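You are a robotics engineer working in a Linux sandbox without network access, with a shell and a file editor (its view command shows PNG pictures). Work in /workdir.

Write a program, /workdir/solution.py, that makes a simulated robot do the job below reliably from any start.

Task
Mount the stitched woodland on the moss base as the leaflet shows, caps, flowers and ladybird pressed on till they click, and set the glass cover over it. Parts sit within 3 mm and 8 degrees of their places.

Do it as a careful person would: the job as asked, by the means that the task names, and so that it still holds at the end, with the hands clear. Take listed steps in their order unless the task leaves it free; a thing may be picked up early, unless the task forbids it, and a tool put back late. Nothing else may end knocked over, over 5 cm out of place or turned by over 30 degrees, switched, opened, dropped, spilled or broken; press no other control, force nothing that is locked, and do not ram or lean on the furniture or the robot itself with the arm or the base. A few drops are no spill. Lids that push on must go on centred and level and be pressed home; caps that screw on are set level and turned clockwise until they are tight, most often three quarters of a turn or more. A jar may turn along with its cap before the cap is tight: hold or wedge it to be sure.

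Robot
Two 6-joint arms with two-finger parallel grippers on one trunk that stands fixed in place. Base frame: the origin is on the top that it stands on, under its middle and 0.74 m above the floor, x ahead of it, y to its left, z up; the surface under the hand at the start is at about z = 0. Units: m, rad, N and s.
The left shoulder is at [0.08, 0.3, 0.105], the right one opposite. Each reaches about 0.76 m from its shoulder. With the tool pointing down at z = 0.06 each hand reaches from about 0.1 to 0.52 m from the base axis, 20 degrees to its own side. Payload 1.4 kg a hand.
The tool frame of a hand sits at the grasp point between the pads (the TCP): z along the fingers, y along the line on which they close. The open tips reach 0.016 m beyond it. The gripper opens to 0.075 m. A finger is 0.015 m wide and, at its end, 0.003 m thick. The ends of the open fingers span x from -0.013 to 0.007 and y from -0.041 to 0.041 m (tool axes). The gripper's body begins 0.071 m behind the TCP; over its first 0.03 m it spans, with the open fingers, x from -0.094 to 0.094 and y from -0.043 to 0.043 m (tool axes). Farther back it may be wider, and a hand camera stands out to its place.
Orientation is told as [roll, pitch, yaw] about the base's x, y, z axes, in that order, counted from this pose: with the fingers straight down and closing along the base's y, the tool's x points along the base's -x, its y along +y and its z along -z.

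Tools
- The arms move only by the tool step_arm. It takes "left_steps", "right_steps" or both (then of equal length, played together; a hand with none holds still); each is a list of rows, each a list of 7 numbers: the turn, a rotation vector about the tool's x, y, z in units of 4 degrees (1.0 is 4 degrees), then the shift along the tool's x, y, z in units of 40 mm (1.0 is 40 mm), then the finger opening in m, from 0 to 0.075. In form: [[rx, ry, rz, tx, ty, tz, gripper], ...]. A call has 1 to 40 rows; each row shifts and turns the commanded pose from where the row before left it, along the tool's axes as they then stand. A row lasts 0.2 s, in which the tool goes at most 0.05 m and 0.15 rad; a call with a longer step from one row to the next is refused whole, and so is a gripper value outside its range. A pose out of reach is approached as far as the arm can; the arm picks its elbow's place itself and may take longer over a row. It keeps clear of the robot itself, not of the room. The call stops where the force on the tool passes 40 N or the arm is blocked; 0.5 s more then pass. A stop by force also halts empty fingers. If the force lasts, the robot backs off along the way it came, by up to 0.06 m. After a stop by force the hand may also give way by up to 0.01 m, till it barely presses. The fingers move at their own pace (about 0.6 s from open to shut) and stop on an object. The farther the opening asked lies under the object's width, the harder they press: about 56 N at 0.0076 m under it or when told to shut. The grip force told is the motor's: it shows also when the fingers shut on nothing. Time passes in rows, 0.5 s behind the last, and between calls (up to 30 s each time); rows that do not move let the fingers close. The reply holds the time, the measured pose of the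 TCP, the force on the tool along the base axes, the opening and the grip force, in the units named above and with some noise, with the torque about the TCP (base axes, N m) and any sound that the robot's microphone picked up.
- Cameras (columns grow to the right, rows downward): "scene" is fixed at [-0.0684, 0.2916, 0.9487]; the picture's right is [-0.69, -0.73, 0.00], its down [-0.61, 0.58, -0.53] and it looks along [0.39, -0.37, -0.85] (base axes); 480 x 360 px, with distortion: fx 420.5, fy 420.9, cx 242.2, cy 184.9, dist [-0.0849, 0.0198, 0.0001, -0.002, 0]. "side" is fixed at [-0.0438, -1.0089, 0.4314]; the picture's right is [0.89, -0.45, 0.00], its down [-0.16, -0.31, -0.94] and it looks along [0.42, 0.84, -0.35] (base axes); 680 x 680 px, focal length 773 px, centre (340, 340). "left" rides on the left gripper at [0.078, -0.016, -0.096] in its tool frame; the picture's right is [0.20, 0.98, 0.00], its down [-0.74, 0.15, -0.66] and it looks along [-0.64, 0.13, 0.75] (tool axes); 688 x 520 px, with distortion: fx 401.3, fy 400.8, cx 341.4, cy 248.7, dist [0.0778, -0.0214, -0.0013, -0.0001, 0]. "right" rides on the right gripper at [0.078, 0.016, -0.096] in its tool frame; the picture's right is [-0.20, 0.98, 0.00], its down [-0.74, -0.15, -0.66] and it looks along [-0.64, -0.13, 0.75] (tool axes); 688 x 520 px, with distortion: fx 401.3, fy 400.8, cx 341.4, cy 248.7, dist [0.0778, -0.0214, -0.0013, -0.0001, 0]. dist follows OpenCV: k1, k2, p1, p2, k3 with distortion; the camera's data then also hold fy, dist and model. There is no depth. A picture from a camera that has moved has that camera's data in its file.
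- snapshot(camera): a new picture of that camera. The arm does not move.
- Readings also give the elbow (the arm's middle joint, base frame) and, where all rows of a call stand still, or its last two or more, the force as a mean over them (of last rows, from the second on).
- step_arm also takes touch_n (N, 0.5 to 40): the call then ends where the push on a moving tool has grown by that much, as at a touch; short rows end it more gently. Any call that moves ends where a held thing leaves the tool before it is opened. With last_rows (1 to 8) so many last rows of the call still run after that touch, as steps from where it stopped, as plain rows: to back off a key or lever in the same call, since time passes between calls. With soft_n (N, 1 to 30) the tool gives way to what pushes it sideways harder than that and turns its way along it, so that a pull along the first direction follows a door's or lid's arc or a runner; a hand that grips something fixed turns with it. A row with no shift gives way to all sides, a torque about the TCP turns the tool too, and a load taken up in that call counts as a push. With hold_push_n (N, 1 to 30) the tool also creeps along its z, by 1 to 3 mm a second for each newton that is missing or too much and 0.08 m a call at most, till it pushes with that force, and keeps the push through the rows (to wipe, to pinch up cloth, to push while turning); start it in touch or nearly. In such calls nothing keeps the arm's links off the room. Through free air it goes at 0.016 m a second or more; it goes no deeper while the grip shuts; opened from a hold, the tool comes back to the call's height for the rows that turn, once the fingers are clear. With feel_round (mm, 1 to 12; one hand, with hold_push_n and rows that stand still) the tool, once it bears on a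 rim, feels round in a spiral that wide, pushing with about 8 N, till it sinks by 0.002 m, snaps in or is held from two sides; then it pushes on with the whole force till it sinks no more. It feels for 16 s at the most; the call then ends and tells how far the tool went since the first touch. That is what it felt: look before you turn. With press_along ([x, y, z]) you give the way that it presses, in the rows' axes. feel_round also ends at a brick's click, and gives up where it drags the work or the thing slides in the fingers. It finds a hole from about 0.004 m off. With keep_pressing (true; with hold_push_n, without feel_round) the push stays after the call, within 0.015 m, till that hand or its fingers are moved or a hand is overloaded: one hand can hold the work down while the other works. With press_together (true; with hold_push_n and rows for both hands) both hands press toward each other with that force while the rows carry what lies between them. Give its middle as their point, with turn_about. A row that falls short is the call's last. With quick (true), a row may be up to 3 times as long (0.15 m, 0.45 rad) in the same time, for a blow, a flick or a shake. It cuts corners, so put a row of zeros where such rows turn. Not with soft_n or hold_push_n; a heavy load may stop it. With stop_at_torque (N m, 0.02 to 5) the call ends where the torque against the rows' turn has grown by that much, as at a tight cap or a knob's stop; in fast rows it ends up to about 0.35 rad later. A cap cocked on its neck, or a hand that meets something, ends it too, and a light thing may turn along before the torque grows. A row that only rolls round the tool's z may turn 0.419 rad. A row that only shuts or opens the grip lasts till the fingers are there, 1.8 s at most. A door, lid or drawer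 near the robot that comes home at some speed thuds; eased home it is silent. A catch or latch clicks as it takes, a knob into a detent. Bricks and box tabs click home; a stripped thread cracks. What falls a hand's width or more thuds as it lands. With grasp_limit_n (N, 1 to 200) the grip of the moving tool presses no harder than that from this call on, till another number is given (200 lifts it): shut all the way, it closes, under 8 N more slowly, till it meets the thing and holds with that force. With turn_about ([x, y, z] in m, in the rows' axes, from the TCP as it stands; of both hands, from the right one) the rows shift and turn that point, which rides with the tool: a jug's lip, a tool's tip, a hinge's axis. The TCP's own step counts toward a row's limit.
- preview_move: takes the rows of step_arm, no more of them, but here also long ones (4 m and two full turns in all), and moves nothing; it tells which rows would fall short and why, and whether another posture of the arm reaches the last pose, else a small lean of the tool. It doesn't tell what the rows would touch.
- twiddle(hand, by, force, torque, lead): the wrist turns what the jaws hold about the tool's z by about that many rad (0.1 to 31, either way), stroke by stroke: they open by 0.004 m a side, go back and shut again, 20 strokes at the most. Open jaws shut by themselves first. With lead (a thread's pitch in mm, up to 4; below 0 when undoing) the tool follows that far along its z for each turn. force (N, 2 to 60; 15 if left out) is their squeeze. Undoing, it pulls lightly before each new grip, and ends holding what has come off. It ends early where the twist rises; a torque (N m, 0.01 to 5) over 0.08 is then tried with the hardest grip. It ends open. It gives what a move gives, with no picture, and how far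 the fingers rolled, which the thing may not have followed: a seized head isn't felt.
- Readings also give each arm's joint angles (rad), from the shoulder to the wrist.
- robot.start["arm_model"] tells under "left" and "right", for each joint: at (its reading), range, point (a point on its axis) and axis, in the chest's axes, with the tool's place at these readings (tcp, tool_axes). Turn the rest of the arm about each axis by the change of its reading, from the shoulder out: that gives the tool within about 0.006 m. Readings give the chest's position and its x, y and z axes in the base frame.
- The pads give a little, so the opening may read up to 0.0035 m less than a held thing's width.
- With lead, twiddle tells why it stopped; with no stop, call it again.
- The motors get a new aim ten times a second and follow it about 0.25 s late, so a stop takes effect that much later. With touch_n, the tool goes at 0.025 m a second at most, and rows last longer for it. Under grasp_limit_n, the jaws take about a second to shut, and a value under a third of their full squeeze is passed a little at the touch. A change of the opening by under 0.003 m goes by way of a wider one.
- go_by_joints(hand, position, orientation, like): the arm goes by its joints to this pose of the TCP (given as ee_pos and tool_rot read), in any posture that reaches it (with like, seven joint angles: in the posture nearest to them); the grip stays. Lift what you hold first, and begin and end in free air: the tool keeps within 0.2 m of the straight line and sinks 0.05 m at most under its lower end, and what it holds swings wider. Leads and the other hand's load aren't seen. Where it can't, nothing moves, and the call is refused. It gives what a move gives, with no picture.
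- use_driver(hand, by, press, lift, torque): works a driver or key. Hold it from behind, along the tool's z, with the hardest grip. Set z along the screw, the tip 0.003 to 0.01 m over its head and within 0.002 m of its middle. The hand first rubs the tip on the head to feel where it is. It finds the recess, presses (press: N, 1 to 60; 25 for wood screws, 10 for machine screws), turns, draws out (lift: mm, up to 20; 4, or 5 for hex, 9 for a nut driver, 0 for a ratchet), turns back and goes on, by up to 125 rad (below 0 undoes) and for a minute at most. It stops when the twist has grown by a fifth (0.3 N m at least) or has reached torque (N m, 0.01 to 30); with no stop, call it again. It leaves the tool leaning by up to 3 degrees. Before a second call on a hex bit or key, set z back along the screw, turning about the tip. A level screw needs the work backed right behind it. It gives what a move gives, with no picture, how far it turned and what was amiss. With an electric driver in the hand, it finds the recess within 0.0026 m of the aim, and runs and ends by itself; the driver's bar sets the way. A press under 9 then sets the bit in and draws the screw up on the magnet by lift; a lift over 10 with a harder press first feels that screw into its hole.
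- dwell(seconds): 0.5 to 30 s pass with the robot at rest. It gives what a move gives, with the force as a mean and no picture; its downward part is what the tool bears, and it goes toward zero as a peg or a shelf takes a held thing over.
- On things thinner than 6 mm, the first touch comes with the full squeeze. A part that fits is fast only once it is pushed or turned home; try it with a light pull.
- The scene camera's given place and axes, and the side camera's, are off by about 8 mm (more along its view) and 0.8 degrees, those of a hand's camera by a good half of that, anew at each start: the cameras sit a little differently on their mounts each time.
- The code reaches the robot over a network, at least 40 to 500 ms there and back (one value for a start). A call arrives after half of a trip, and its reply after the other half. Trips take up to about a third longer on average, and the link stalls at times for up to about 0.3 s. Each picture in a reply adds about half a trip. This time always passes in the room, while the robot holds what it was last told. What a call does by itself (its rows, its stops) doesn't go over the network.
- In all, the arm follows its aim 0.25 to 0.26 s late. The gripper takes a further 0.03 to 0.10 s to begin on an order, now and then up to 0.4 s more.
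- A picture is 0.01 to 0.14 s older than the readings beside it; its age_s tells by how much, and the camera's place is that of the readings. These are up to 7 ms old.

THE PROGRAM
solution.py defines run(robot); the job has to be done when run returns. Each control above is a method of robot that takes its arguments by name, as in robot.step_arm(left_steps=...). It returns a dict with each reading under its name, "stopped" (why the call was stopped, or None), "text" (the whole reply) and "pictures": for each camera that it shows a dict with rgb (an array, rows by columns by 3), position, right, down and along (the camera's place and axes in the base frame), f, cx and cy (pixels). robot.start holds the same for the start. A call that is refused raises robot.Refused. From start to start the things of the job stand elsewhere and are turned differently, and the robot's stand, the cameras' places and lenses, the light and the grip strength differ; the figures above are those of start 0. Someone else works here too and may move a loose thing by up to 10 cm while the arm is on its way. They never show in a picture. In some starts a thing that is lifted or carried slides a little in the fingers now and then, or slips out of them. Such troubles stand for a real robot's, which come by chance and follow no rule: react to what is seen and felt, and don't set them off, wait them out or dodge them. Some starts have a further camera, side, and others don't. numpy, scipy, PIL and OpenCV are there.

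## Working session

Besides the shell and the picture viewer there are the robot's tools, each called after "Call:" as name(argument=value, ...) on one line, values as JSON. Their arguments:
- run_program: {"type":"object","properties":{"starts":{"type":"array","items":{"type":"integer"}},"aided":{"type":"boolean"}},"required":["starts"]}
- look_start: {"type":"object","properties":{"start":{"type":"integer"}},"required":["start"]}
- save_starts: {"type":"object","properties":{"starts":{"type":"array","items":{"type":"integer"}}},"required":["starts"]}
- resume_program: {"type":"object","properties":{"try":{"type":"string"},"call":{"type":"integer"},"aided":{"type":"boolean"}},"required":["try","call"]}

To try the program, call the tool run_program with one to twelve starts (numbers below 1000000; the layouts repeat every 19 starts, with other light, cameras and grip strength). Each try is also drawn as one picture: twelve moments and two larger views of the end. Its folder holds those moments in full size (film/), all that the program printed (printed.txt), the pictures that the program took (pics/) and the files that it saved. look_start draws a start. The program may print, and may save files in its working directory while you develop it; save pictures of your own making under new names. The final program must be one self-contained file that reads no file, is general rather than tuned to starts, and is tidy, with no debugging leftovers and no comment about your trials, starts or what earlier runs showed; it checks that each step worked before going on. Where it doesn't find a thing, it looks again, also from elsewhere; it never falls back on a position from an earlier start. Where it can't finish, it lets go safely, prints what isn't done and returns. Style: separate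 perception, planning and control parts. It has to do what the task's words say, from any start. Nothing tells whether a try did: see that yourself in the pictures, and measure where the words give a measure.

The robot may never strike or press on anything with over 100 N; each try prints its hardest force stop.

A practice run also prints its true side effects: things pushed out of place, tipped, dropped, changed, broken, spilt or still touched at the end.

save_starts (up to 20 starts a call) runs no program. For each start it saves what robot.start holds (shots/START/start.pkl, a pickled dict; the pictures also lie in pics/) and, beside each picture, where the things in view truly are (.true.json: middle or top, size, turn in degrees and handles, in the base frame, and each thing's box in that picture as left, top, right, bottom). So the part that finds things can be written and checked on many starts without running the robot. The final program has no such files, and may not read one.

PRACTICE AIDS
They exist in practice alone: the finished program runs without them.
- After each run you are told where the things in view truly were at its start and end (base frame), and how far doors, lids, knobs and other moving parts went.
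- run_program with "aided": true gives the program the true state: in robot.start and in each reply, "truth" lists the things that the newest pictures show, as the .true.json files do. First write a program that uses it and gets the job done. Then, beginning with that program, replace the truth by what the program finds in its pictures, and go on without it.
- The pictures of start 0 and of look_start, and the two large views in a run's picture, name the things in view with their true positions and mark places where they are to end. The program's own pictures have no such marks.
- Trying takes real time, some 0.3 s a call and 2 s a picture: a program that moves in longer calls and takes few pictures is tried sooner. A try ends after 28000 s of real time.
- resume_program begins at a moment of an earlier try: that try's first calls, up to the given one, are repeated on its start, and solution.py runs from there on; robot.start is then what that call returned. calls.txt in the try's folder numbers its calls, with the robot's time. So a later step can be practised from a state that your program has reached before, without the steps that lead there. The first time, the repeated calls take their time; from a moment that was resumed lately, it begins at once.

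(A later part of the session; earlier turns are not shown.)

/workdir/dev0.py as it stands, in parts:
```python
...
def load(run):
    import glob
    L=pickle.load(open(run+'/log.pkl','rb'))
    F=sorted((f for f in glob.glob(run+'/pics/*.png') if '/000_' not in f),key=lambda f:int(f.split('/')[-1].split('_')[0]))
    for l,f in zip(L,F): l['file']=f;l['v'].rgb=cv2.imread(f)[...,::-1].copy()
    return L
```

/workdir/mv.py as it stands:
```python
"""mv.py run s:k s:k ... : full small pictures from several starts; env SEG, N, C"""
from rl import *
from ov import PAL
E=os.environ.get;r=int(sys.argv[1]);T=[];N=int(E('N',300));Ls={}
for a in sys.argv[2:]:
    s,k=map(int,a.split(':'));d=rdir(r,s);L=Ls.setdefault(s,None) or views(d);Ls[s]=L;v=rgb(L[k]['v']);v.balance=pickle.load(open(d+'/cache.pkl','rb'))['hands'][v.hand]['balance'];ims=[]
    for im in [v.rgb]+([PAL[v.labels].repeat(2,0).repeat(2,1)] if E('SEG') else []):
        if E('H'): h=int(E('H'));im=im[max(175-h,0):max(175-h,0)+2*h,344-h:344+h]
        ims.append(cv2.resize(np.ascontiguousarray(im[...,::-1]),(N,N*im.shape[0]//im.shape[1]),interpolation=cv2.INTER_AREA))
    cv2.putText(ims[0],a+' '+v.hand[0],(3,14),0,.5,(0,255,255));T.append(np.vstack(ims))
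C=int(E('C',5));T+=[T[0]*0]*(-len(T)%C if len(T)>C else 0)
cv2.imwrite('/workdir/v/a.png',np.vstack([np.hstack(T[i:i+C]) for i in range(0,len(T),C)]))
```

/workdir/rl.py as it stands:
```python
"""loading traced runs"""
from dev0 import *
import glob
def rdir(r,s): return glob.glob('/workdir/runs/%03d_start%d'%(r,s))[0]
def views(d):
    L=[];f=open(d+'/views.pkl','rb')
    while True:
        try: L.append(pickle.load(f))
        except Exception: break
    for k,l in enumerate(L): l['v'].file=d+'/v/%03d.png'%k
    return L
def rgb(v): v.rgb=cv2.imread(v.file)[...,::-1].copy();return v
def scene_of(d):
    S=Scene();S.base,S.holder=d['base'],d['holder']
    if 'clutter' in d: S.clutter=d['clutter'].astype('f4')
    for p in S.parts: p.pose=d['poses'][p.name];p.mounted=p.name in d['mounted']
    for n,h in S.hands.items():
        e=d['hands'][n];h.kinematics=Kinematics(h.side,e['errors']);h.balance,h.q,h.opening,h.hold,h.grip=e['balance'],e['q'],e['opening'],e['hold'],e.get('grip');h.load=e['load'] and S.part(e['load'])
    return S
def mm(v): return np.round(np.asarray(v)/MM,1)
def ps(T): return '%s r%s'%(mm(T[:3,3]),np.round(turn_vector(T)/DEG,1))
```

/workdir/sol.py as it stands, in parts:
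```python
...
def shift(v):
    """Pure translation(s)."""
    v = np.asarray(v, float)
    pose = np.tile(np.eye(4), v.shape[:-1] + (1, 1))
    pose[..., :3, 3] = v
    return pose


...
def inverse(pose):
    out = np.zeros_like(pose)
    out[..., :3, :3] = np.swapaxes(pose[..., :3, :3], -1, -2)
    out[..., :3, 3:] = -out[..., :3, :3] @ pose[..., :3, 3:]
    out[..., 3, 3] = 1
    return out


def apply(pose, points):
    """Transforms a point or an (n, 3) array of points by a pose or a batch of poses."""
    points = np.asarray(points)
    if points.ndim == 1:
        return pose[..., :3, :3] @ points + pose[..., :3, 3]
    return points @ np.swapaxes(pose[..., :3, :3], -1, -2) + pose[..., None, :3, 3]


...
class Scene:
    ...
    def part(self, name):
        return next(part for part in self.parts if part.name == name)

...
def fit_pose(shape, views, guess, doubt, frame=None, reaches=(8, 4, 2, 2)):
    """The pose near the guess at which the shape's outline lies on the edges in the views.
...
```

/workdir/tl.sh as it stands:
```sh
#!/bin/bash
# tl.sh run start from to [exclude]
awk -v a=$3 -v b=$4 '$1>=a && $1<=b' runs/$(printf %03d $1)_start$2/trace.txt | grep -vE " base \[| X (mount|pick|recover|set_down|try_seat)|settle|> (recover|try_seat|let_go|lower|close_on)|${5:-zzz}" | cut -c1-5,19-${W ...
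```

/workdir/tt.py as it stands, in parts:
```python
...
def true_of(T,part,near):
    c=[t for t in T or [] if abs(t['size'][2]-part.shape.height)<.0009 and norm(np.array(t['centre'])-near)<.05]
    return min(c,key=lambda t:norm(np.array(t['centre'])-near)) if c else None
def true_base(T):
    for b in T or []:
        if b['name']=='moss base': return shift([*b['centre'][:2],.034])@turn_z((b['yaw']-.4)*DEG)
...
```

View /workdir/v/a.png

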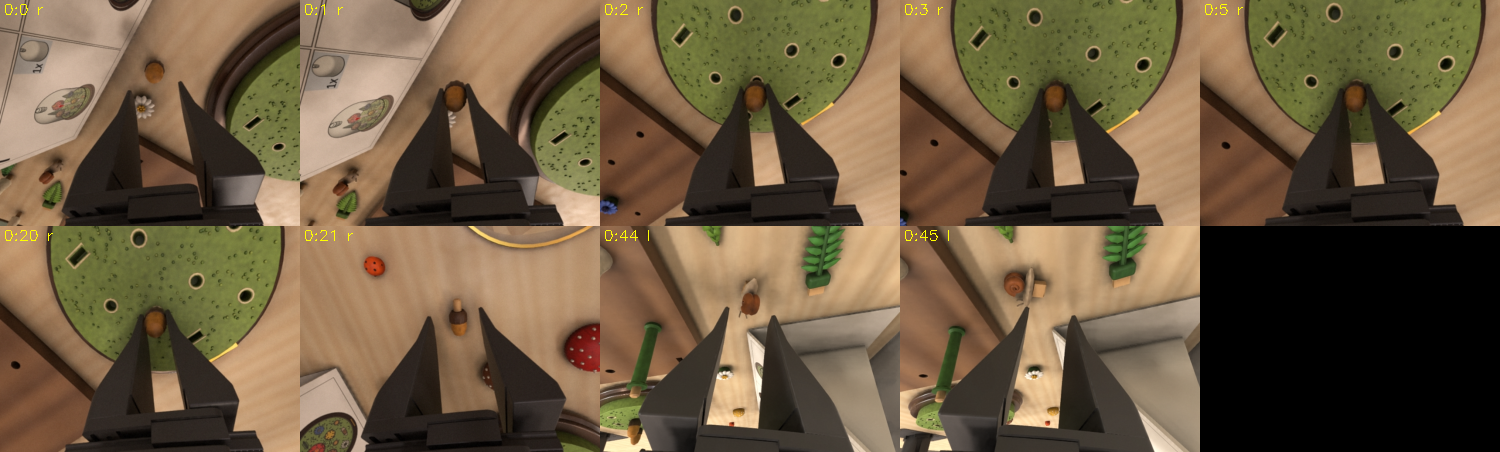

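```bash
cd /workdir && cat > t_hold.py <<'EOF'
"""t_hold.py run: replays the in-hand fits of directly picked parts with variants"""
from rl import *
from tt import *
import collections,sol
R=collections.defaultdict(list);r=int(sys.argv[1])
V=eval(os.environ.get('V','[(.1,.15),(.1,.001),(.3,.001),(1.5,.001)]'))
for d in sorted(glob.glob('runs/%03d_start*'%r)):
    L=views(d)
    for k,l in enumerate(L[:-3]):
        hn=l['v'].hand;ld=l['state']['hands'][hn]['load']
        if l['tag']!='/pick' or not ld or not L[k+1]['tag'].startswith('/mount/try') or not L[k+2]['tag'].startswith('/mount/try'): continue
        if not re.search(os.environ.get('P','acorn|snail|cap|flower|lady'),ld): continue
        S=scene_of(L[k+3]['state']);S2=scene_of(L[k+2]['state']);p=S2.part(ld);h=S2.hands[hn];B=true_base(L[k+2]['truth']);t=true_of(L[k+2]['truth'],p,apply(h.tool@h.hold,p.shape.middle))
        if t is None or B is None: continue
        tm=apply(S.base@inverse(B),np.array(t['centre']));row=[t['tilt']];vs=[rgb(L[k+i]['v']) for i in range(3)]
        ax=np.array([np.cross(Z,h.tool[:3,1]),h.tool[:3,1],Z])
        for dz,rot in V:
            hold=l['state']['hands'][hn]['hold']
            for v in vs:
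                tool=h.kinematics.tool(v.q);v.doubt=.1
                pose=fit_pose(p.shape,[v],tool@hold,np.array([2.5,1,dz,rot,2.5*rot,rot]),tool@shift(PADS),(6,3,1.5,1.5));hold=inverse(tool)@pose
            row+=list(ax@(apply(pose,p.shape.middle)-tm)/MM)
        R[p.shape.kind].append(row)
for k,a in R.items():
    a=np.array(a);print(k,len(a),'tilt',np.sort(a[:,0]).astype(int).tolist())
    for i,v in enumerate(V): e=a[:,1+3*i:4+3*i];print('   ',v,'mean',e.mean(0).round(1),'sd',e.std(0).round(1),'max',abs(e).max(0).round(1))
EOF
timeout 580 python3 t_hold.py 18
```

```text
acorn 24 tilt [0, 0, 0, 1, 1, 1, 1, 1, 1, 2, 2, 2, 2, 2, 2, 2, 2, 2, 3, 3, 4, 5, 5, 8]
    (0.1, 0.15) mean [-0.8  0.2 -0.9] sd [1.1 0.8 1.8] max [2.7 1.7 5. ]
    (0.1, 0.001) mean [-0.8  0.2 -0.9] sd [1.1 0.8 1.8] max [2.7 1.7 5. ]
    (0.3, 0.001) mean [-0.9  0.2 -1.1] sd [1.1 0.8 1.7] max [2.8 1.7 4.8]
    (1.5, 0.001) mean [-2.5  0.4 -3.6] sd [1.5 1.2 2.1] max [5.2 2.3 6.8]
cap 32 tilt [0, 0, 0, 0, 1, 1, 1, 1, 1, 1, 1, 1, 1, 1, 1, 1, 1, 1, 1, 1, 1, 2, 2, 2, 2, 2, 2, 2, 2, 2, 2, 3]
    (0.1, 0.15) mean [-0.9 -0.3 -0.6] sd [0.6 0.7 0.8] max [1.9 1.5 2. ]
    (0.1, 0.001) mean [-0.9 -0.3 -0.6] sd [0.6 0.7 0.8] max [1.9 1.5 2. ]
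    (0.3, 0.001) mean [-1.  -0.3 -1.1] sd [0.6 0.7 0.7] max [1.9 1.5 2. ]
    (1.5, 0.001) mean [-1.5 -0.2 -2.6] sd [0.7 0.8 1.2] max [2.7 1.7 5.1]
snail 10 tilt [1, 1, 1, 1, 1, 1, 2, 3, 4, 16]
    (0.1, 0.15) mean [-0.2  0.5 -0.3] sd [1.6 1.2 2.1] max [3.4 1.8 4.9]
    (0.1, 0.001) mean [-0.2  0.5 -0.3] sd [1.6 1.2 2.1] max [3.5 1.8 4.9]
    (0.3, 0.001) mean [-0.2  0.5 -0.3] sd [1.5 1.2 2.1] max [3.4 1.9 4.8]
    (1.5, 0.001) mean [-0.3  0.6 -0.3] sd [1.4 1.1 1.9] max [2.7 2.1 3.2]
flower 12 tilt [0, 0, 0, 1, 1, 1, 1, 2, 2, 2, 3, 33]
    (0.1, 0.15) mean [ 0.3 -0.3 -1.3] sd [1.  1.3 1.3] max [1.7 3.9 5.1]
    (0.1, 0.001) mean [ 0.3 -0.3 -1.3] sd [1.  1.3 1.3] max [1.7 3.9 5.1]
    (0.3, 0.001) mean [ 0.2 -0.3 -1.4] sd [0.9 1.4 1.3] max [1.6 3.9 5.1]
    (1.5, 0.001) mean [-0.3 -0.2 -2.8] sd [1.  1.4 2. ] max [1.8 4.  5.9]
```

```bash
cd /workdir && P="short stalk" V="[(.1,1),(.1,.15)]" timeout 200 python3 t_hold.py 18;  P="um stalk|tall stalk|stem" V="[(.1,1),(.1,.15)]" timeout 300 python3 t_hold.py 18; python3 ts.py 18 "snail|stalk|stem|fern" | sed -E 's/[0-9]+N ?//g; s/=T\.[0-9]+,[-0-9.]+,[0-9]+°/ok/g' | cut -c1-700; W=110 ./tl.sh 18 10 38 56 "look|relax|travel|glide|dip"; W=140 ./tl.sh 18 0 188 195 "look"
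```

```text
stalk 12 tilt [0, 0, 1, 1, 1, 1, 1, 1, 1, 2, 2, 3]
    (0.1, 1) mean [ 0.3  0.4 -0.1] sd [1.3 0.5 1.3] max [2.3 1.3 2.3]
    (0.1, 0.15) mean [ 0.2  0.4 -0.1] sd [1.3 0.5 1.3] max [2.2 1.5 2.3]
stalk 24 tilt [0, 0, 0, 0, 0, 1, 1, 1, 1, 1, 1, 1, 1, 1, 2, 2, 2, 2, 2, 3, 3, 3, 4, 6]
    (0.1, 1) mean [ 0.4  0.1 -0.1] sd [1.4 0.7 1.6] max [3.3 1.2 3.5]
    (0.1, 0.15) mean [ 0.1  0.1 -0.1] sd [1.4 0.6 1.5] max [3.3 1.2 3.5]
stem 23 tilt [0, 0, 0, 0, 1, 1, 1, 1, 1, 1, 1, 1, 1, 1, 1, 1, 1, 1, 2, 2, 2, 3, 4]
    (0.1, 1) mean [0.3 0.5 0.1] sd [1.7 0.6 1.7] max [5.4 1.8 4.5]
    (0.1, 0.15) mean [0.2 0.6 0.2] sd [1.7 1.  1.8] max [5.1 3.9 5.1]
snail: 0r@240 /z2.3 ok | 2l@82 /z8.8 /z3.1 ok | 4l@55 /z1.2 ok | 6r@115 /z5.7 ok | 8l@64 /z1.0 ok | 9l@71 /z0.6 ok | 10l@60 /z8.8 /z12.1 /z11.9 /z12.0 /z11.8 /z12.2 /z12.1 X | 10r@165 /z15.8 /z1.7 ok | 11l@61 /z1.9 ok | 13l@60 /z4.0 ok | 14l@58 /z0.5 ok | 15l@65 /z1.8 ok | 18l@67 /z16.7 /z12.1 /z11.9 /z12.0 /z1.7 ok
short stalk: 0l@262 /z1.4 ok | 2l@112 /z0.9 ok | 4l@77 /z-0.7 ok | 6r@141 /z0.5 ok | 8l@89 /z-2.3 ok | 9l@95 /z1.3 ok | 10r@198 /z0.4 ok | 11l@88 /z2.8 ok | 13l@84 /z2.6 ok | 14l@82 /z-1.1 ok | 15l@86 /z-2.0 ok | 18l@126 /z0.9 ok
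medium stalk: 0l@285 /z1.0 ok | 2l@133 /z-3.4 ok | 4l@99 /z-0.9 ok | 6r@164 /z2.2 ok | 8l@110 /z-0.4 ok | 9l@119 /z-0.9 ok | 10l@218 /z-0.0 ok | 11l@110 /z0.0 ok | 13l@103 /z1.3 ok | 14l@108 /z9.9 /z0.2 ok | 15l@107 /z2.2 ok | 18l@147 /z5.1 ok
tall stalk: 0r@307 /z0.9 ok | 2l@153 /z-0.5 ok | 4l@121 /z-1.3 ok | 6l@188 /z11.1 /z0.3 ok | 8l@131 /z-1.8 ok | 9l@138 /z10.6 /z0.6 ok | 10l@241 /z-0.2 ok | 11l@131 /z2.5 ok | 13l@123 /z3.2 ok | 14l@139 /z-0.6 ok | 15l@127 /z2.4 ok | 18l@172 /z2.5 ok
tall fern: 0l@353 /z9.9 /z1.6 ok | 2l@206 /z7.6 /z1.3 ok | 4l@159 /z2.2 ok | 6r@242 /z2.8 ok | 8l@176 /z-0.7 ok | 9l@394 /z-0.4 ok | 10r@281 /z-0.9 ok | 13l@174 /z0.8 ok | 14r@176 /z0.2 ok | 15l@177 /z1.9 ok | 18l@238 /z14.9 /z1.1 ok
short fern: 0r@398 /z4.4 ok | 4r@196 /z8.6 /z1.2 ok | 6r@280 /X | 6r@300 /z1.6 ok | 8r@220 /X | 8r@240 /z8.7 /z2.6 ok | 9r@248 /z10.6 /z12.0 /z11.4 /X | 9r@301 /z1.3 ok | 10r@315 /z7.8 /z2.8 ok | 11l@211 /z8.8 /z10.2 /z3.5 ok | 13r@212 /-z2.8 ok | 14r@218 /z5.9 ok | 15r@225 /z11.4 /z10.2 /z2.7 ok | 18r@312 /X
short stem: 0r@421 /z1.3 ok | 2l@391 /z-1.5 ok | 4l@225 /z0.2 ok | 6r@324 /z2.0 ok | 8l@271 /z-2.3 ok | 9r@322 /z-1.2 ok | 10l@351 /z-0.9 ok | 11l@250 /z1.6 ok | 13l@241 /z0.6 ok | 14l@240 /z-1.6 ok | 15l@270 /z-0.0 ok | 18l@402 /z1.8 ok
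tall stem: 0r@441 /z8.8 /z10.6 /z11.8 /z10.5 /z10.7 /z10.8 /z8.6 X | 0l@582 /X | 0l@639 /z-0.2 ok | 2l@412 /z-1.5 ok | 4l@248 /z-2.0 ok | 6r@343 /z5.1 ok | 8l@318 /z8.5 /z-0.4 ok | 9r@344 /z0.6 ok | 10r@379 /z0.4 ok | 11l@271 /z1.2 ok | 13l@263 /z2.8 ok | 14l@264 /z-1.7 ok | 15l@294 /z1.7 ok | 18l@425 /z1.3 ok
 38 measure_load 0.81/0.81 hold [0.5 -0.4 0.9] r[-0.3 -1.1 -0. ] T tilt 0
 38 plan outer acorn cost 0.7 right 19/20/1 
 38 > mount ('right', 'outer acorn')
 40 watch_base off [-2.5 0.1 26.6] 
 40 measure_load 0.62/0.62 hold [0.3 -0.2 0.9] r[-0.5 -1.8 -0.1] off [-2.7 -0.3 26.5] T [-1
 42 watch_base off [-1.5 0.5 16.8] T [-0.4 -0.1 18. ] tilt 2
 42 measure_load 0.81/0.81 hold [0.5 -0.3 0.9] r[-0.7 -2.2 -0. ] off [-1.4 0.5 16.8] T [-0
 46 press 13 F[2.8 1.3 10.3] w18.0 off [-0. -3.3 -1.1] 
 47 watch_base off [-0.8 -1.3 -0.8] T [-0.4 -1.1 -0. ] tilt 3
 48 press 23 F[0.3 0.1 22.5] w18.0 off [0.3 -4. -5. ] 
 48 = True
 51 seated True outer acorn 0.81 [-0. 0. -0.] r[0. 0. 0.] T [0.6 -1.2 -0. ] tilt 0
 52 watch_base 
 52 > check_seated 
 52 seated True outer acorn 0.81 [-0.3 -0.1 -0.1] r[0.2 -0.6 0. ] T [0.6 -1.2 -0. ] tilt 0
 52 plan snail cost 10.2 left 19/26/10 pick 
 52 > pick ('left', 'snail', '[141.7 304.6 0.7] r[0.3 0.2 177.9]')
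 55 confirm snail 0.73 [0.4 0.8 0.2] r[0.1 -0. 2.6]
 56 move_in dz 0.0
 188 watch_base 
 188 > check_seated 
 188 seated True outer acorn 0.63 [0. -0. 0.3] r[0.1 0.1 0. ] T [0.4 -0.6 -0. ] tilt 0
 188 plan snail cost 3.4 left 13/25/-10 pick 
 188 > pick ('left', 'snail', '[511.6 139.1 0.9] r[0.1 0.2 -107.8]')
 190 travel left [-0.35 0.64 1.21 1.1 -0.2 1.52] miss [-0.3 2.4 1.3]
 191 confirm snail 0.52 [1.3 -0.1 -0.1] r[0. -0.3 -4.6]
 192 glide miss [0.8 1.4 0.4] F[1.4 0.3 1.2] w30.9 
 192 move_in dz 0.0
 194 !! step_arm stopped in row 1 (left hand): the force on the tool passed its limit at 40 N (the readings are from after t
 194 X close_on Trouble stopped in row 1 (left hand): the force on the tool passed its limit at 40 N (the readings are from 
 194 PRINT Setback: stopped in row 1 (left hand): the force on the tool passed its limit at 40 N (the readings are from after 
 194 plan snail cost 5.6 left 13/25/-10 pick 
 194 > pick ('left', 'snail', '[513. 139. 0.8] r[0.4 0. -112.3]')
```

```bash
cd /workdir && cat > cc.py <<'EOF'
"""cc.py run start from to: raw calls"""
from rl import *
r,s,a,b=map(int,sys.argv[1:5])
for n,k,A,R in pickle.load(open(rdir(r,s)+'/end.pkl','rb'))['calls']:
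    if a<=n<=b:
        h=A.get('hand') or list(A)[0].split('_')[0];rows=A.get(h+'_steps',[[0]*7]);print(n,h[0],len(rows),'g%.0f'%(rows[-1][6]/MM),mm(R[h+'_ee_pos']),'F',R[h+'_contact_force'],'w%.1f'%(R[h+'_width']/MM),R.get('heard') or '',(R['stopped'] or '')[:0])
EOF
python3 cc.py 18 0 191 195; W=130 ./tl.sh 18 10 57 70 "look|relax|travel|glide|dip";  W=130 ./tl.sh 18 0 436 470 "look|relax|travel|glide|dip| = F"; python3 mv.py 18 10:9 10:10 10:11 10:13 10:30 0:118 0:119 0:120 0:122 0:137 0:140 0:150 0:151 0:152 0:153
```

```text
192 l 11 g31 [515.3 142.8  38.3] F [1.4, 0.3, 1.2] w30.9  
193 l 4 g31 [515.4 142.4  37.9] F [1.2, 0.5, 1.2] w30.9  
194 l 1 g0 [515.8 142.9  40.1] F [0.7, -0.3, 1.2] w13.3  
195 l 1 g31 [515.8 142.8  40.1] F [1.5, -1.4, 1.0] w31.3  
 58 = F[-0.1 -0.2 0.3] w20.9
 60 measure_load 0.40/0.40 hold [-4.5 1.9 0.2] r[0. 0. -0.] T tilt 26
 60 plan snail cost 1.7 left 19/27/10 
 60 > mount ('left', 'snail')
 64 watch_base off [3.1 2.1 27.2] 
 64 measure_load 0.53/0.53 hold [-5.9 2.1 0.2] r[0. 0.1 -0. ] off [3.3 0.7 26.9] T [1.4 1.5 30.1] tilt 1
 66 watch_base off [1.2 0.8 14.4] T [-0.6 1.6 17.1] tilt 16
 66 measure_load 0.56/0.56 hold [-6. 2.1 0.2] r[0. 0.2 -0. ] off [1.2 0.8 14.3] T [-0.6 1.6 17.1] tilt 1
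 69 press 13 F[-1.1 2.1 14.3] w20.9 off [-0.6 -3.9 4.9] 
 70 watch_base off [-0.1 0.1 8.8] T [-0.6 1.6 12.1] tilt 17
 70 learn_from_touch [-4. 1.7 -2.7] r[0. 0.2 -0. ]
 436 confirm tall stem 0.72 [-3.5 -4.2 -1.6] r[0.6 -0.2 -0.2]
 437 move_in dz 0.0
 441 measure_load 0.84/0.84 hold [3.2 0.9 0.2] r[-0.9 -3.2 0.5] T tilt 1
 441 plan tall stem cost 1.1 right 13/65/-27 
 441 > mount ('right', 'tall stem')
 443 watch_base off [1. 1. 27.5] 
 443 measure_load 0.71/0.71 hold [2.7 1.6 0.1] r[-0.5 -2.2 0.2] off [1.1 0.3 27.7] T [0.6 6.5 23.5] tilt 5
 445 watch_base off [0.6 -1.6 16. ] T [0.6 4.5 11.5] tilt 4
 445 measure_load 0.74/0.74 hold [2.7 1.7 0.1] r[-0.3 -2.4 -0.1] off [0.6 -1.2 16. ] T [0.6 4.5 11.5] tilt 4
 453 press 13 F[1.3 1.2 10. ] w11.6 off [2.7 -1.6 7.6] 
 454 watch_base off [0.4 0.4 8.8] T [0.6 5.5 4.5] tilt 9
 454 learn_from_touch [3.9 2. -4. ] r[-0.3 -2.4 -0.1]
 457 watch_base off [1. -2.8 12. ] T [0.6 5.5 4.5] tilt 9
 457 measure_load 0.63/0.63 hold [5.5 2. -3.9] r[-0.6 -3.3 0.1] off [0.7 -3.4 11.2] T [0.6 5.5 4.5] tilt 9
 459 watch_base off [0.8 -3.5 11.5] T [0.6 5.5 4.5] tilt 9
 459 measure_load 0.70/0.70 hold [7.3 2.1 -3.6] r[-0.5 -6.3 0.1] off [0.3 -1.7 10.4] T [0.6 5.5 4.5] tilt 9
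 461 watch_base off [0.4 -2. 11. ] T [-0.4 6.5 4.5] tilt 11
 461 measure_load 0.75/0.75 hold [7.6 2.2 -3.5] r[-0.3 -6.7 0.1] off [0.4 -1.7 10.8] T [-0.4 6.5 4.5] tilt 1
 463 watch_base off [0.5 -2.1 11.2] T [0.6 6.5 5.5] tilt 11
 463 measure_load 0.76/0.76 hold [8.7 2.1 -3.2] r[-0.4 -8.8 0.1] off [0.1 -0.6 10.5] T [0.6 6.5 5.5] tilt 11
 470 press 13 F[1.1 0.1 11.6] w11.6 off [0.4 1.5 9.2] 
```

View /workdir/v/a.png

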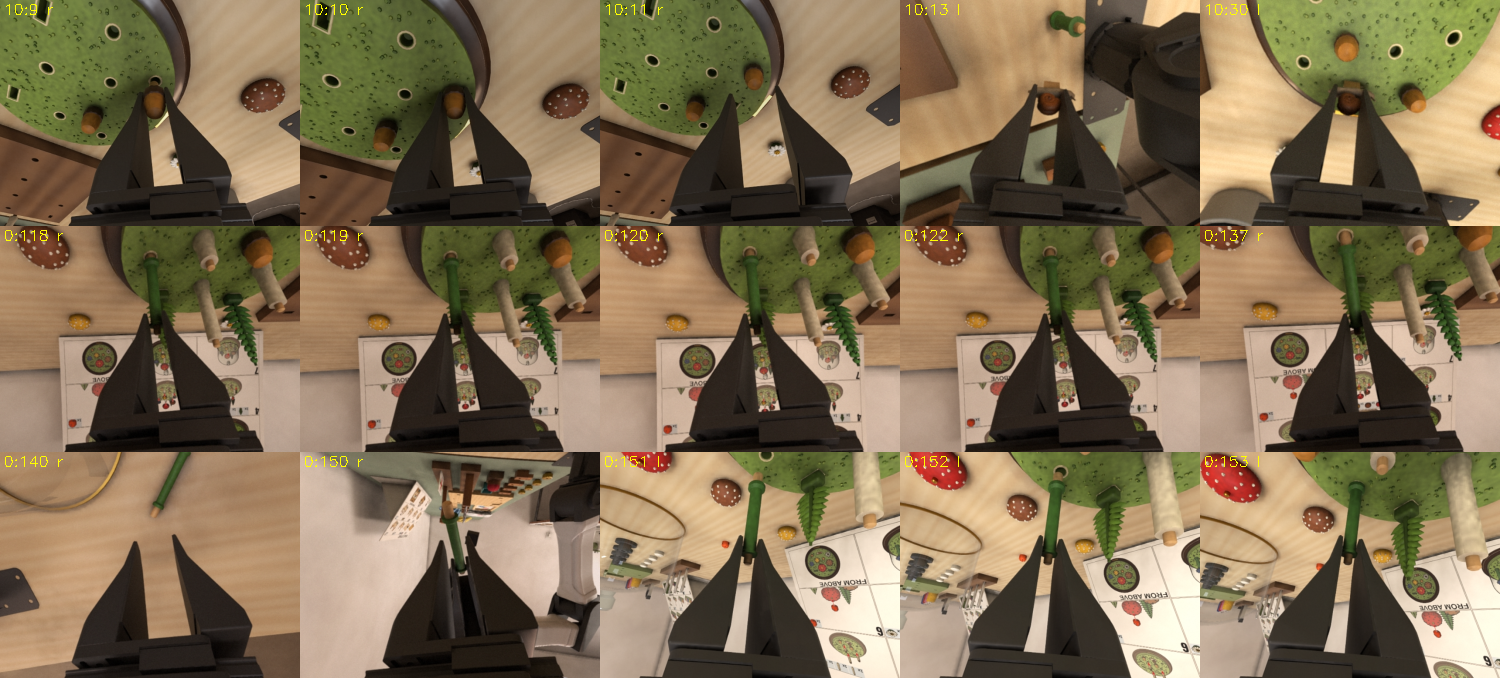

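```bash
cd /workdir && cat > tmp/a.py <<'EOF'
import re,glob,numpy as np
def vec(k,l):
    m=re.search(k+r' ?\[([^\]]*)\]',l);return np.array(m.group(1).split(),float) if m else [9,9,99]
for d in sorted(glob.glob('runs/018_start*')):
    st=0;out=[]
    for l in open(d+'/trace.txt'):
        m=re.search(r"> mount \('(\w)\w+', '(.*)'",l)
        if m: p=m.group(2);n=0
        if 'learn_from' in l: st=1;n+=1
        if st and ' dip ' in l: F=vec('F',l)[2];e=vec('off',l)[2]
        if st and 'watch_base' in l:
            st=0
            if n<3 and not re.search('cap|flower|lady',p): out.append('%s rise %.1f/%.1f F%.0f T%.0f'%(p[-5:],vec('off',l)[2]-12,e-12,F,vec('T',l)[2]))
    print(d[14:],'; '.join(out))
EOF
python3 tmp/a.py; W=150 ./tl.sh 18 0 578 596 "look|relax|dip| = F" | tail -12;  W=150 ./tl.sh 18 0 736 742 "look|relax|dip| = F" | tail -7; cat t_hit.py | head -12
```

```text
0 acorn rise -0.3/1.6 F-4 T5; acorn rise -0.1/2.0 F-3 T5; acorn rise 13.5/1.9 F-4 T99; acorn rise 5.8/7.0 F-2 T18;  fern rise 4.1/7.3 F0 T16;  stem rise 0.0/1.4 F-4 T4;  stem rise -0.1/1.3 F-3 T6;  stem rise 19.0/2.5 F-3 T99
10 snail rise 4.2/9.0 F-1 T16; snail rise 0.4/5.1 F-2 T12; snail rise 11.5/8.3 F-1 T99; snail rise 6.1/7.7 F0 T18;  fern rise -2.9/-1.5 F-1 T8
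11  fern rise 4.0/5.7 F1 T16;  fern rise 4.5/6.4 F0 T14
13 
14 stalk rise 2.7/5.1 F-1 T14
15 acorn rise 4.9/6.6 F-1 T17;  fern rise 5.0/9.6 F0 T16;  fern rise -0.1/4.0 F-0 T10
18 acorn rise 5.4/7.0 F0 T17; snail rise 4.7/5.9 F-0 T17; snail rise 5.3/6.2 F-1 T18;  fern rise 4.0/4.9 F-0 T16
2 acorn rise -8.7/-5.7 F-3 T3; acorn rise 5.4/8.2 F-1 T17; snail rise 2.9/5.0 F-1 T13;  fern rise 4.5/6.9 F0 T16
4  fern rise 4.0/6.1 F-0 T16
6 stalk rise 12.1/13.6 F-1 T24
8  fern rise 4.2/4.7 F-1 T16;  stem rise 3.1/7.5 F1 T16
9 acorn rise 4.6/7.1 F-1 T17; stalk rise 3.4/6.8 F0 T16;  fern rise 4.7/7.1 F0 T16;  fern rise 4.9/7.0 F-1 T16
 582 plan tall stem cost 1.4 left 13/65/-30 
 582 > mount ('left', 'tall stem')
 583 travel right [-0.8 -0.3 1.35 1.3 -0. -0. ] miss [0.9 0.7 -0.6]
 584 travel left [-1.11 0.83 0.68 1.09 -0.02 -0.05] miss [1.2 -1.3 4.6]
 585 watch_base off [4.8 -1.9 31. ] 
 585 measure_load 0.84/0.84 hold [3.1 -0.1 1.1] r[-0.7 -3.2 0.3] off [5.9 -0.8 30.1] T [4.6 -1.4 31.5] tilt 1
 586 glide miss [-0.9 -1.7 -0.4] F[-2. 3.7 -0.6] w11.6 off [2.2 -0.8 15.6]
 587 watch_base off [1.6 -0.9 15.3] T [3.6 -0.4 16.5] tilt 3
 587 measure_load 0.89/0.89 hold [2.1 0. 1.1] r[-0.5 -1.7 0.2] off [1. -1.4 15.9] T [3.6 -0.4 16.5] tilt 3
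 595 press 13 F[-0.1 -0.3 14.1] w11.6 off [-0.7 -5. -2.4] 
 596 NOMATCH False
 596 PRINT Setback: the moss base is not where it was.
 739 glide miss [-0.6 0.6 -1. ] F[0.5 0.2 -2.4] w50.0 
 740 measure_load 0.76/0.76 hold [-0.3 -0.6 0.7] r[-0. -0. 0.] T tilt 0
 740 plan red cap cost 4.9 right 52/7/-30 
 740 > mount ('right', 'red cap')
 741 travel right [0.68 0.57 1.06 0.98 0.11 -0.07] miss [1.1 -2.6 -2.5]
 742 NOMATCH False
 742 PRINT Setback: the moss base is not where it was.
"""t_hit.py run start call... : nearest things at those calls"""
from rl import *
r,s=map(int,sys.argv[1:3]);d=rdir(r,s);C={c[0]:c for c in pickle.load(open(d+'/end.pkl','rb'))['calls']};L=views(d);cache=pickle.load(open(d+'/cache.pkl','rb'))
def motors(rep,h):
    a,b,c=rep[h+'_tool_rot'];return backward(SIDES[h],shift(rep[h+'_ee_pos'])@turn_z(c)@turn_y(b)@turn_x(a)@TOOL_DOWN)
for n in map(int,sys.argv[3:]):
    c=C[n];S=scene_of(dict([l for l in L if l['n']<=n][-1]['state'],clutter=cache['clutter']));S.sought=[]
    for h in S.hands.values(): h.q=motors(c[3],h.name);h.opening=c[3][h.name+'_width']
    h=S.hands['left' if 'left_steps' in c[2] else 'right'];B=h.balls(h.q);o=S.other(h)
    print(n,h.name,h.q,ps(h.tool),'F',c[3][h.name+'_contact_force'],c[3][h.name+'_moment'],[x for x in c[3]['text'].splitlines() if 'leant' in x or 'heard' in x])
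    G={'ground':S.ground_distance(B[:,:3])-B[:,3],'fixed':S.fixed_distance(B[:,:3])-B[:,3],'other':ball_gaps(B,o.balls(o.q))}
    for p in S.resting(): G[p.name]=ball_gaps(B,placed(p.pose,p.shape.balls))
```

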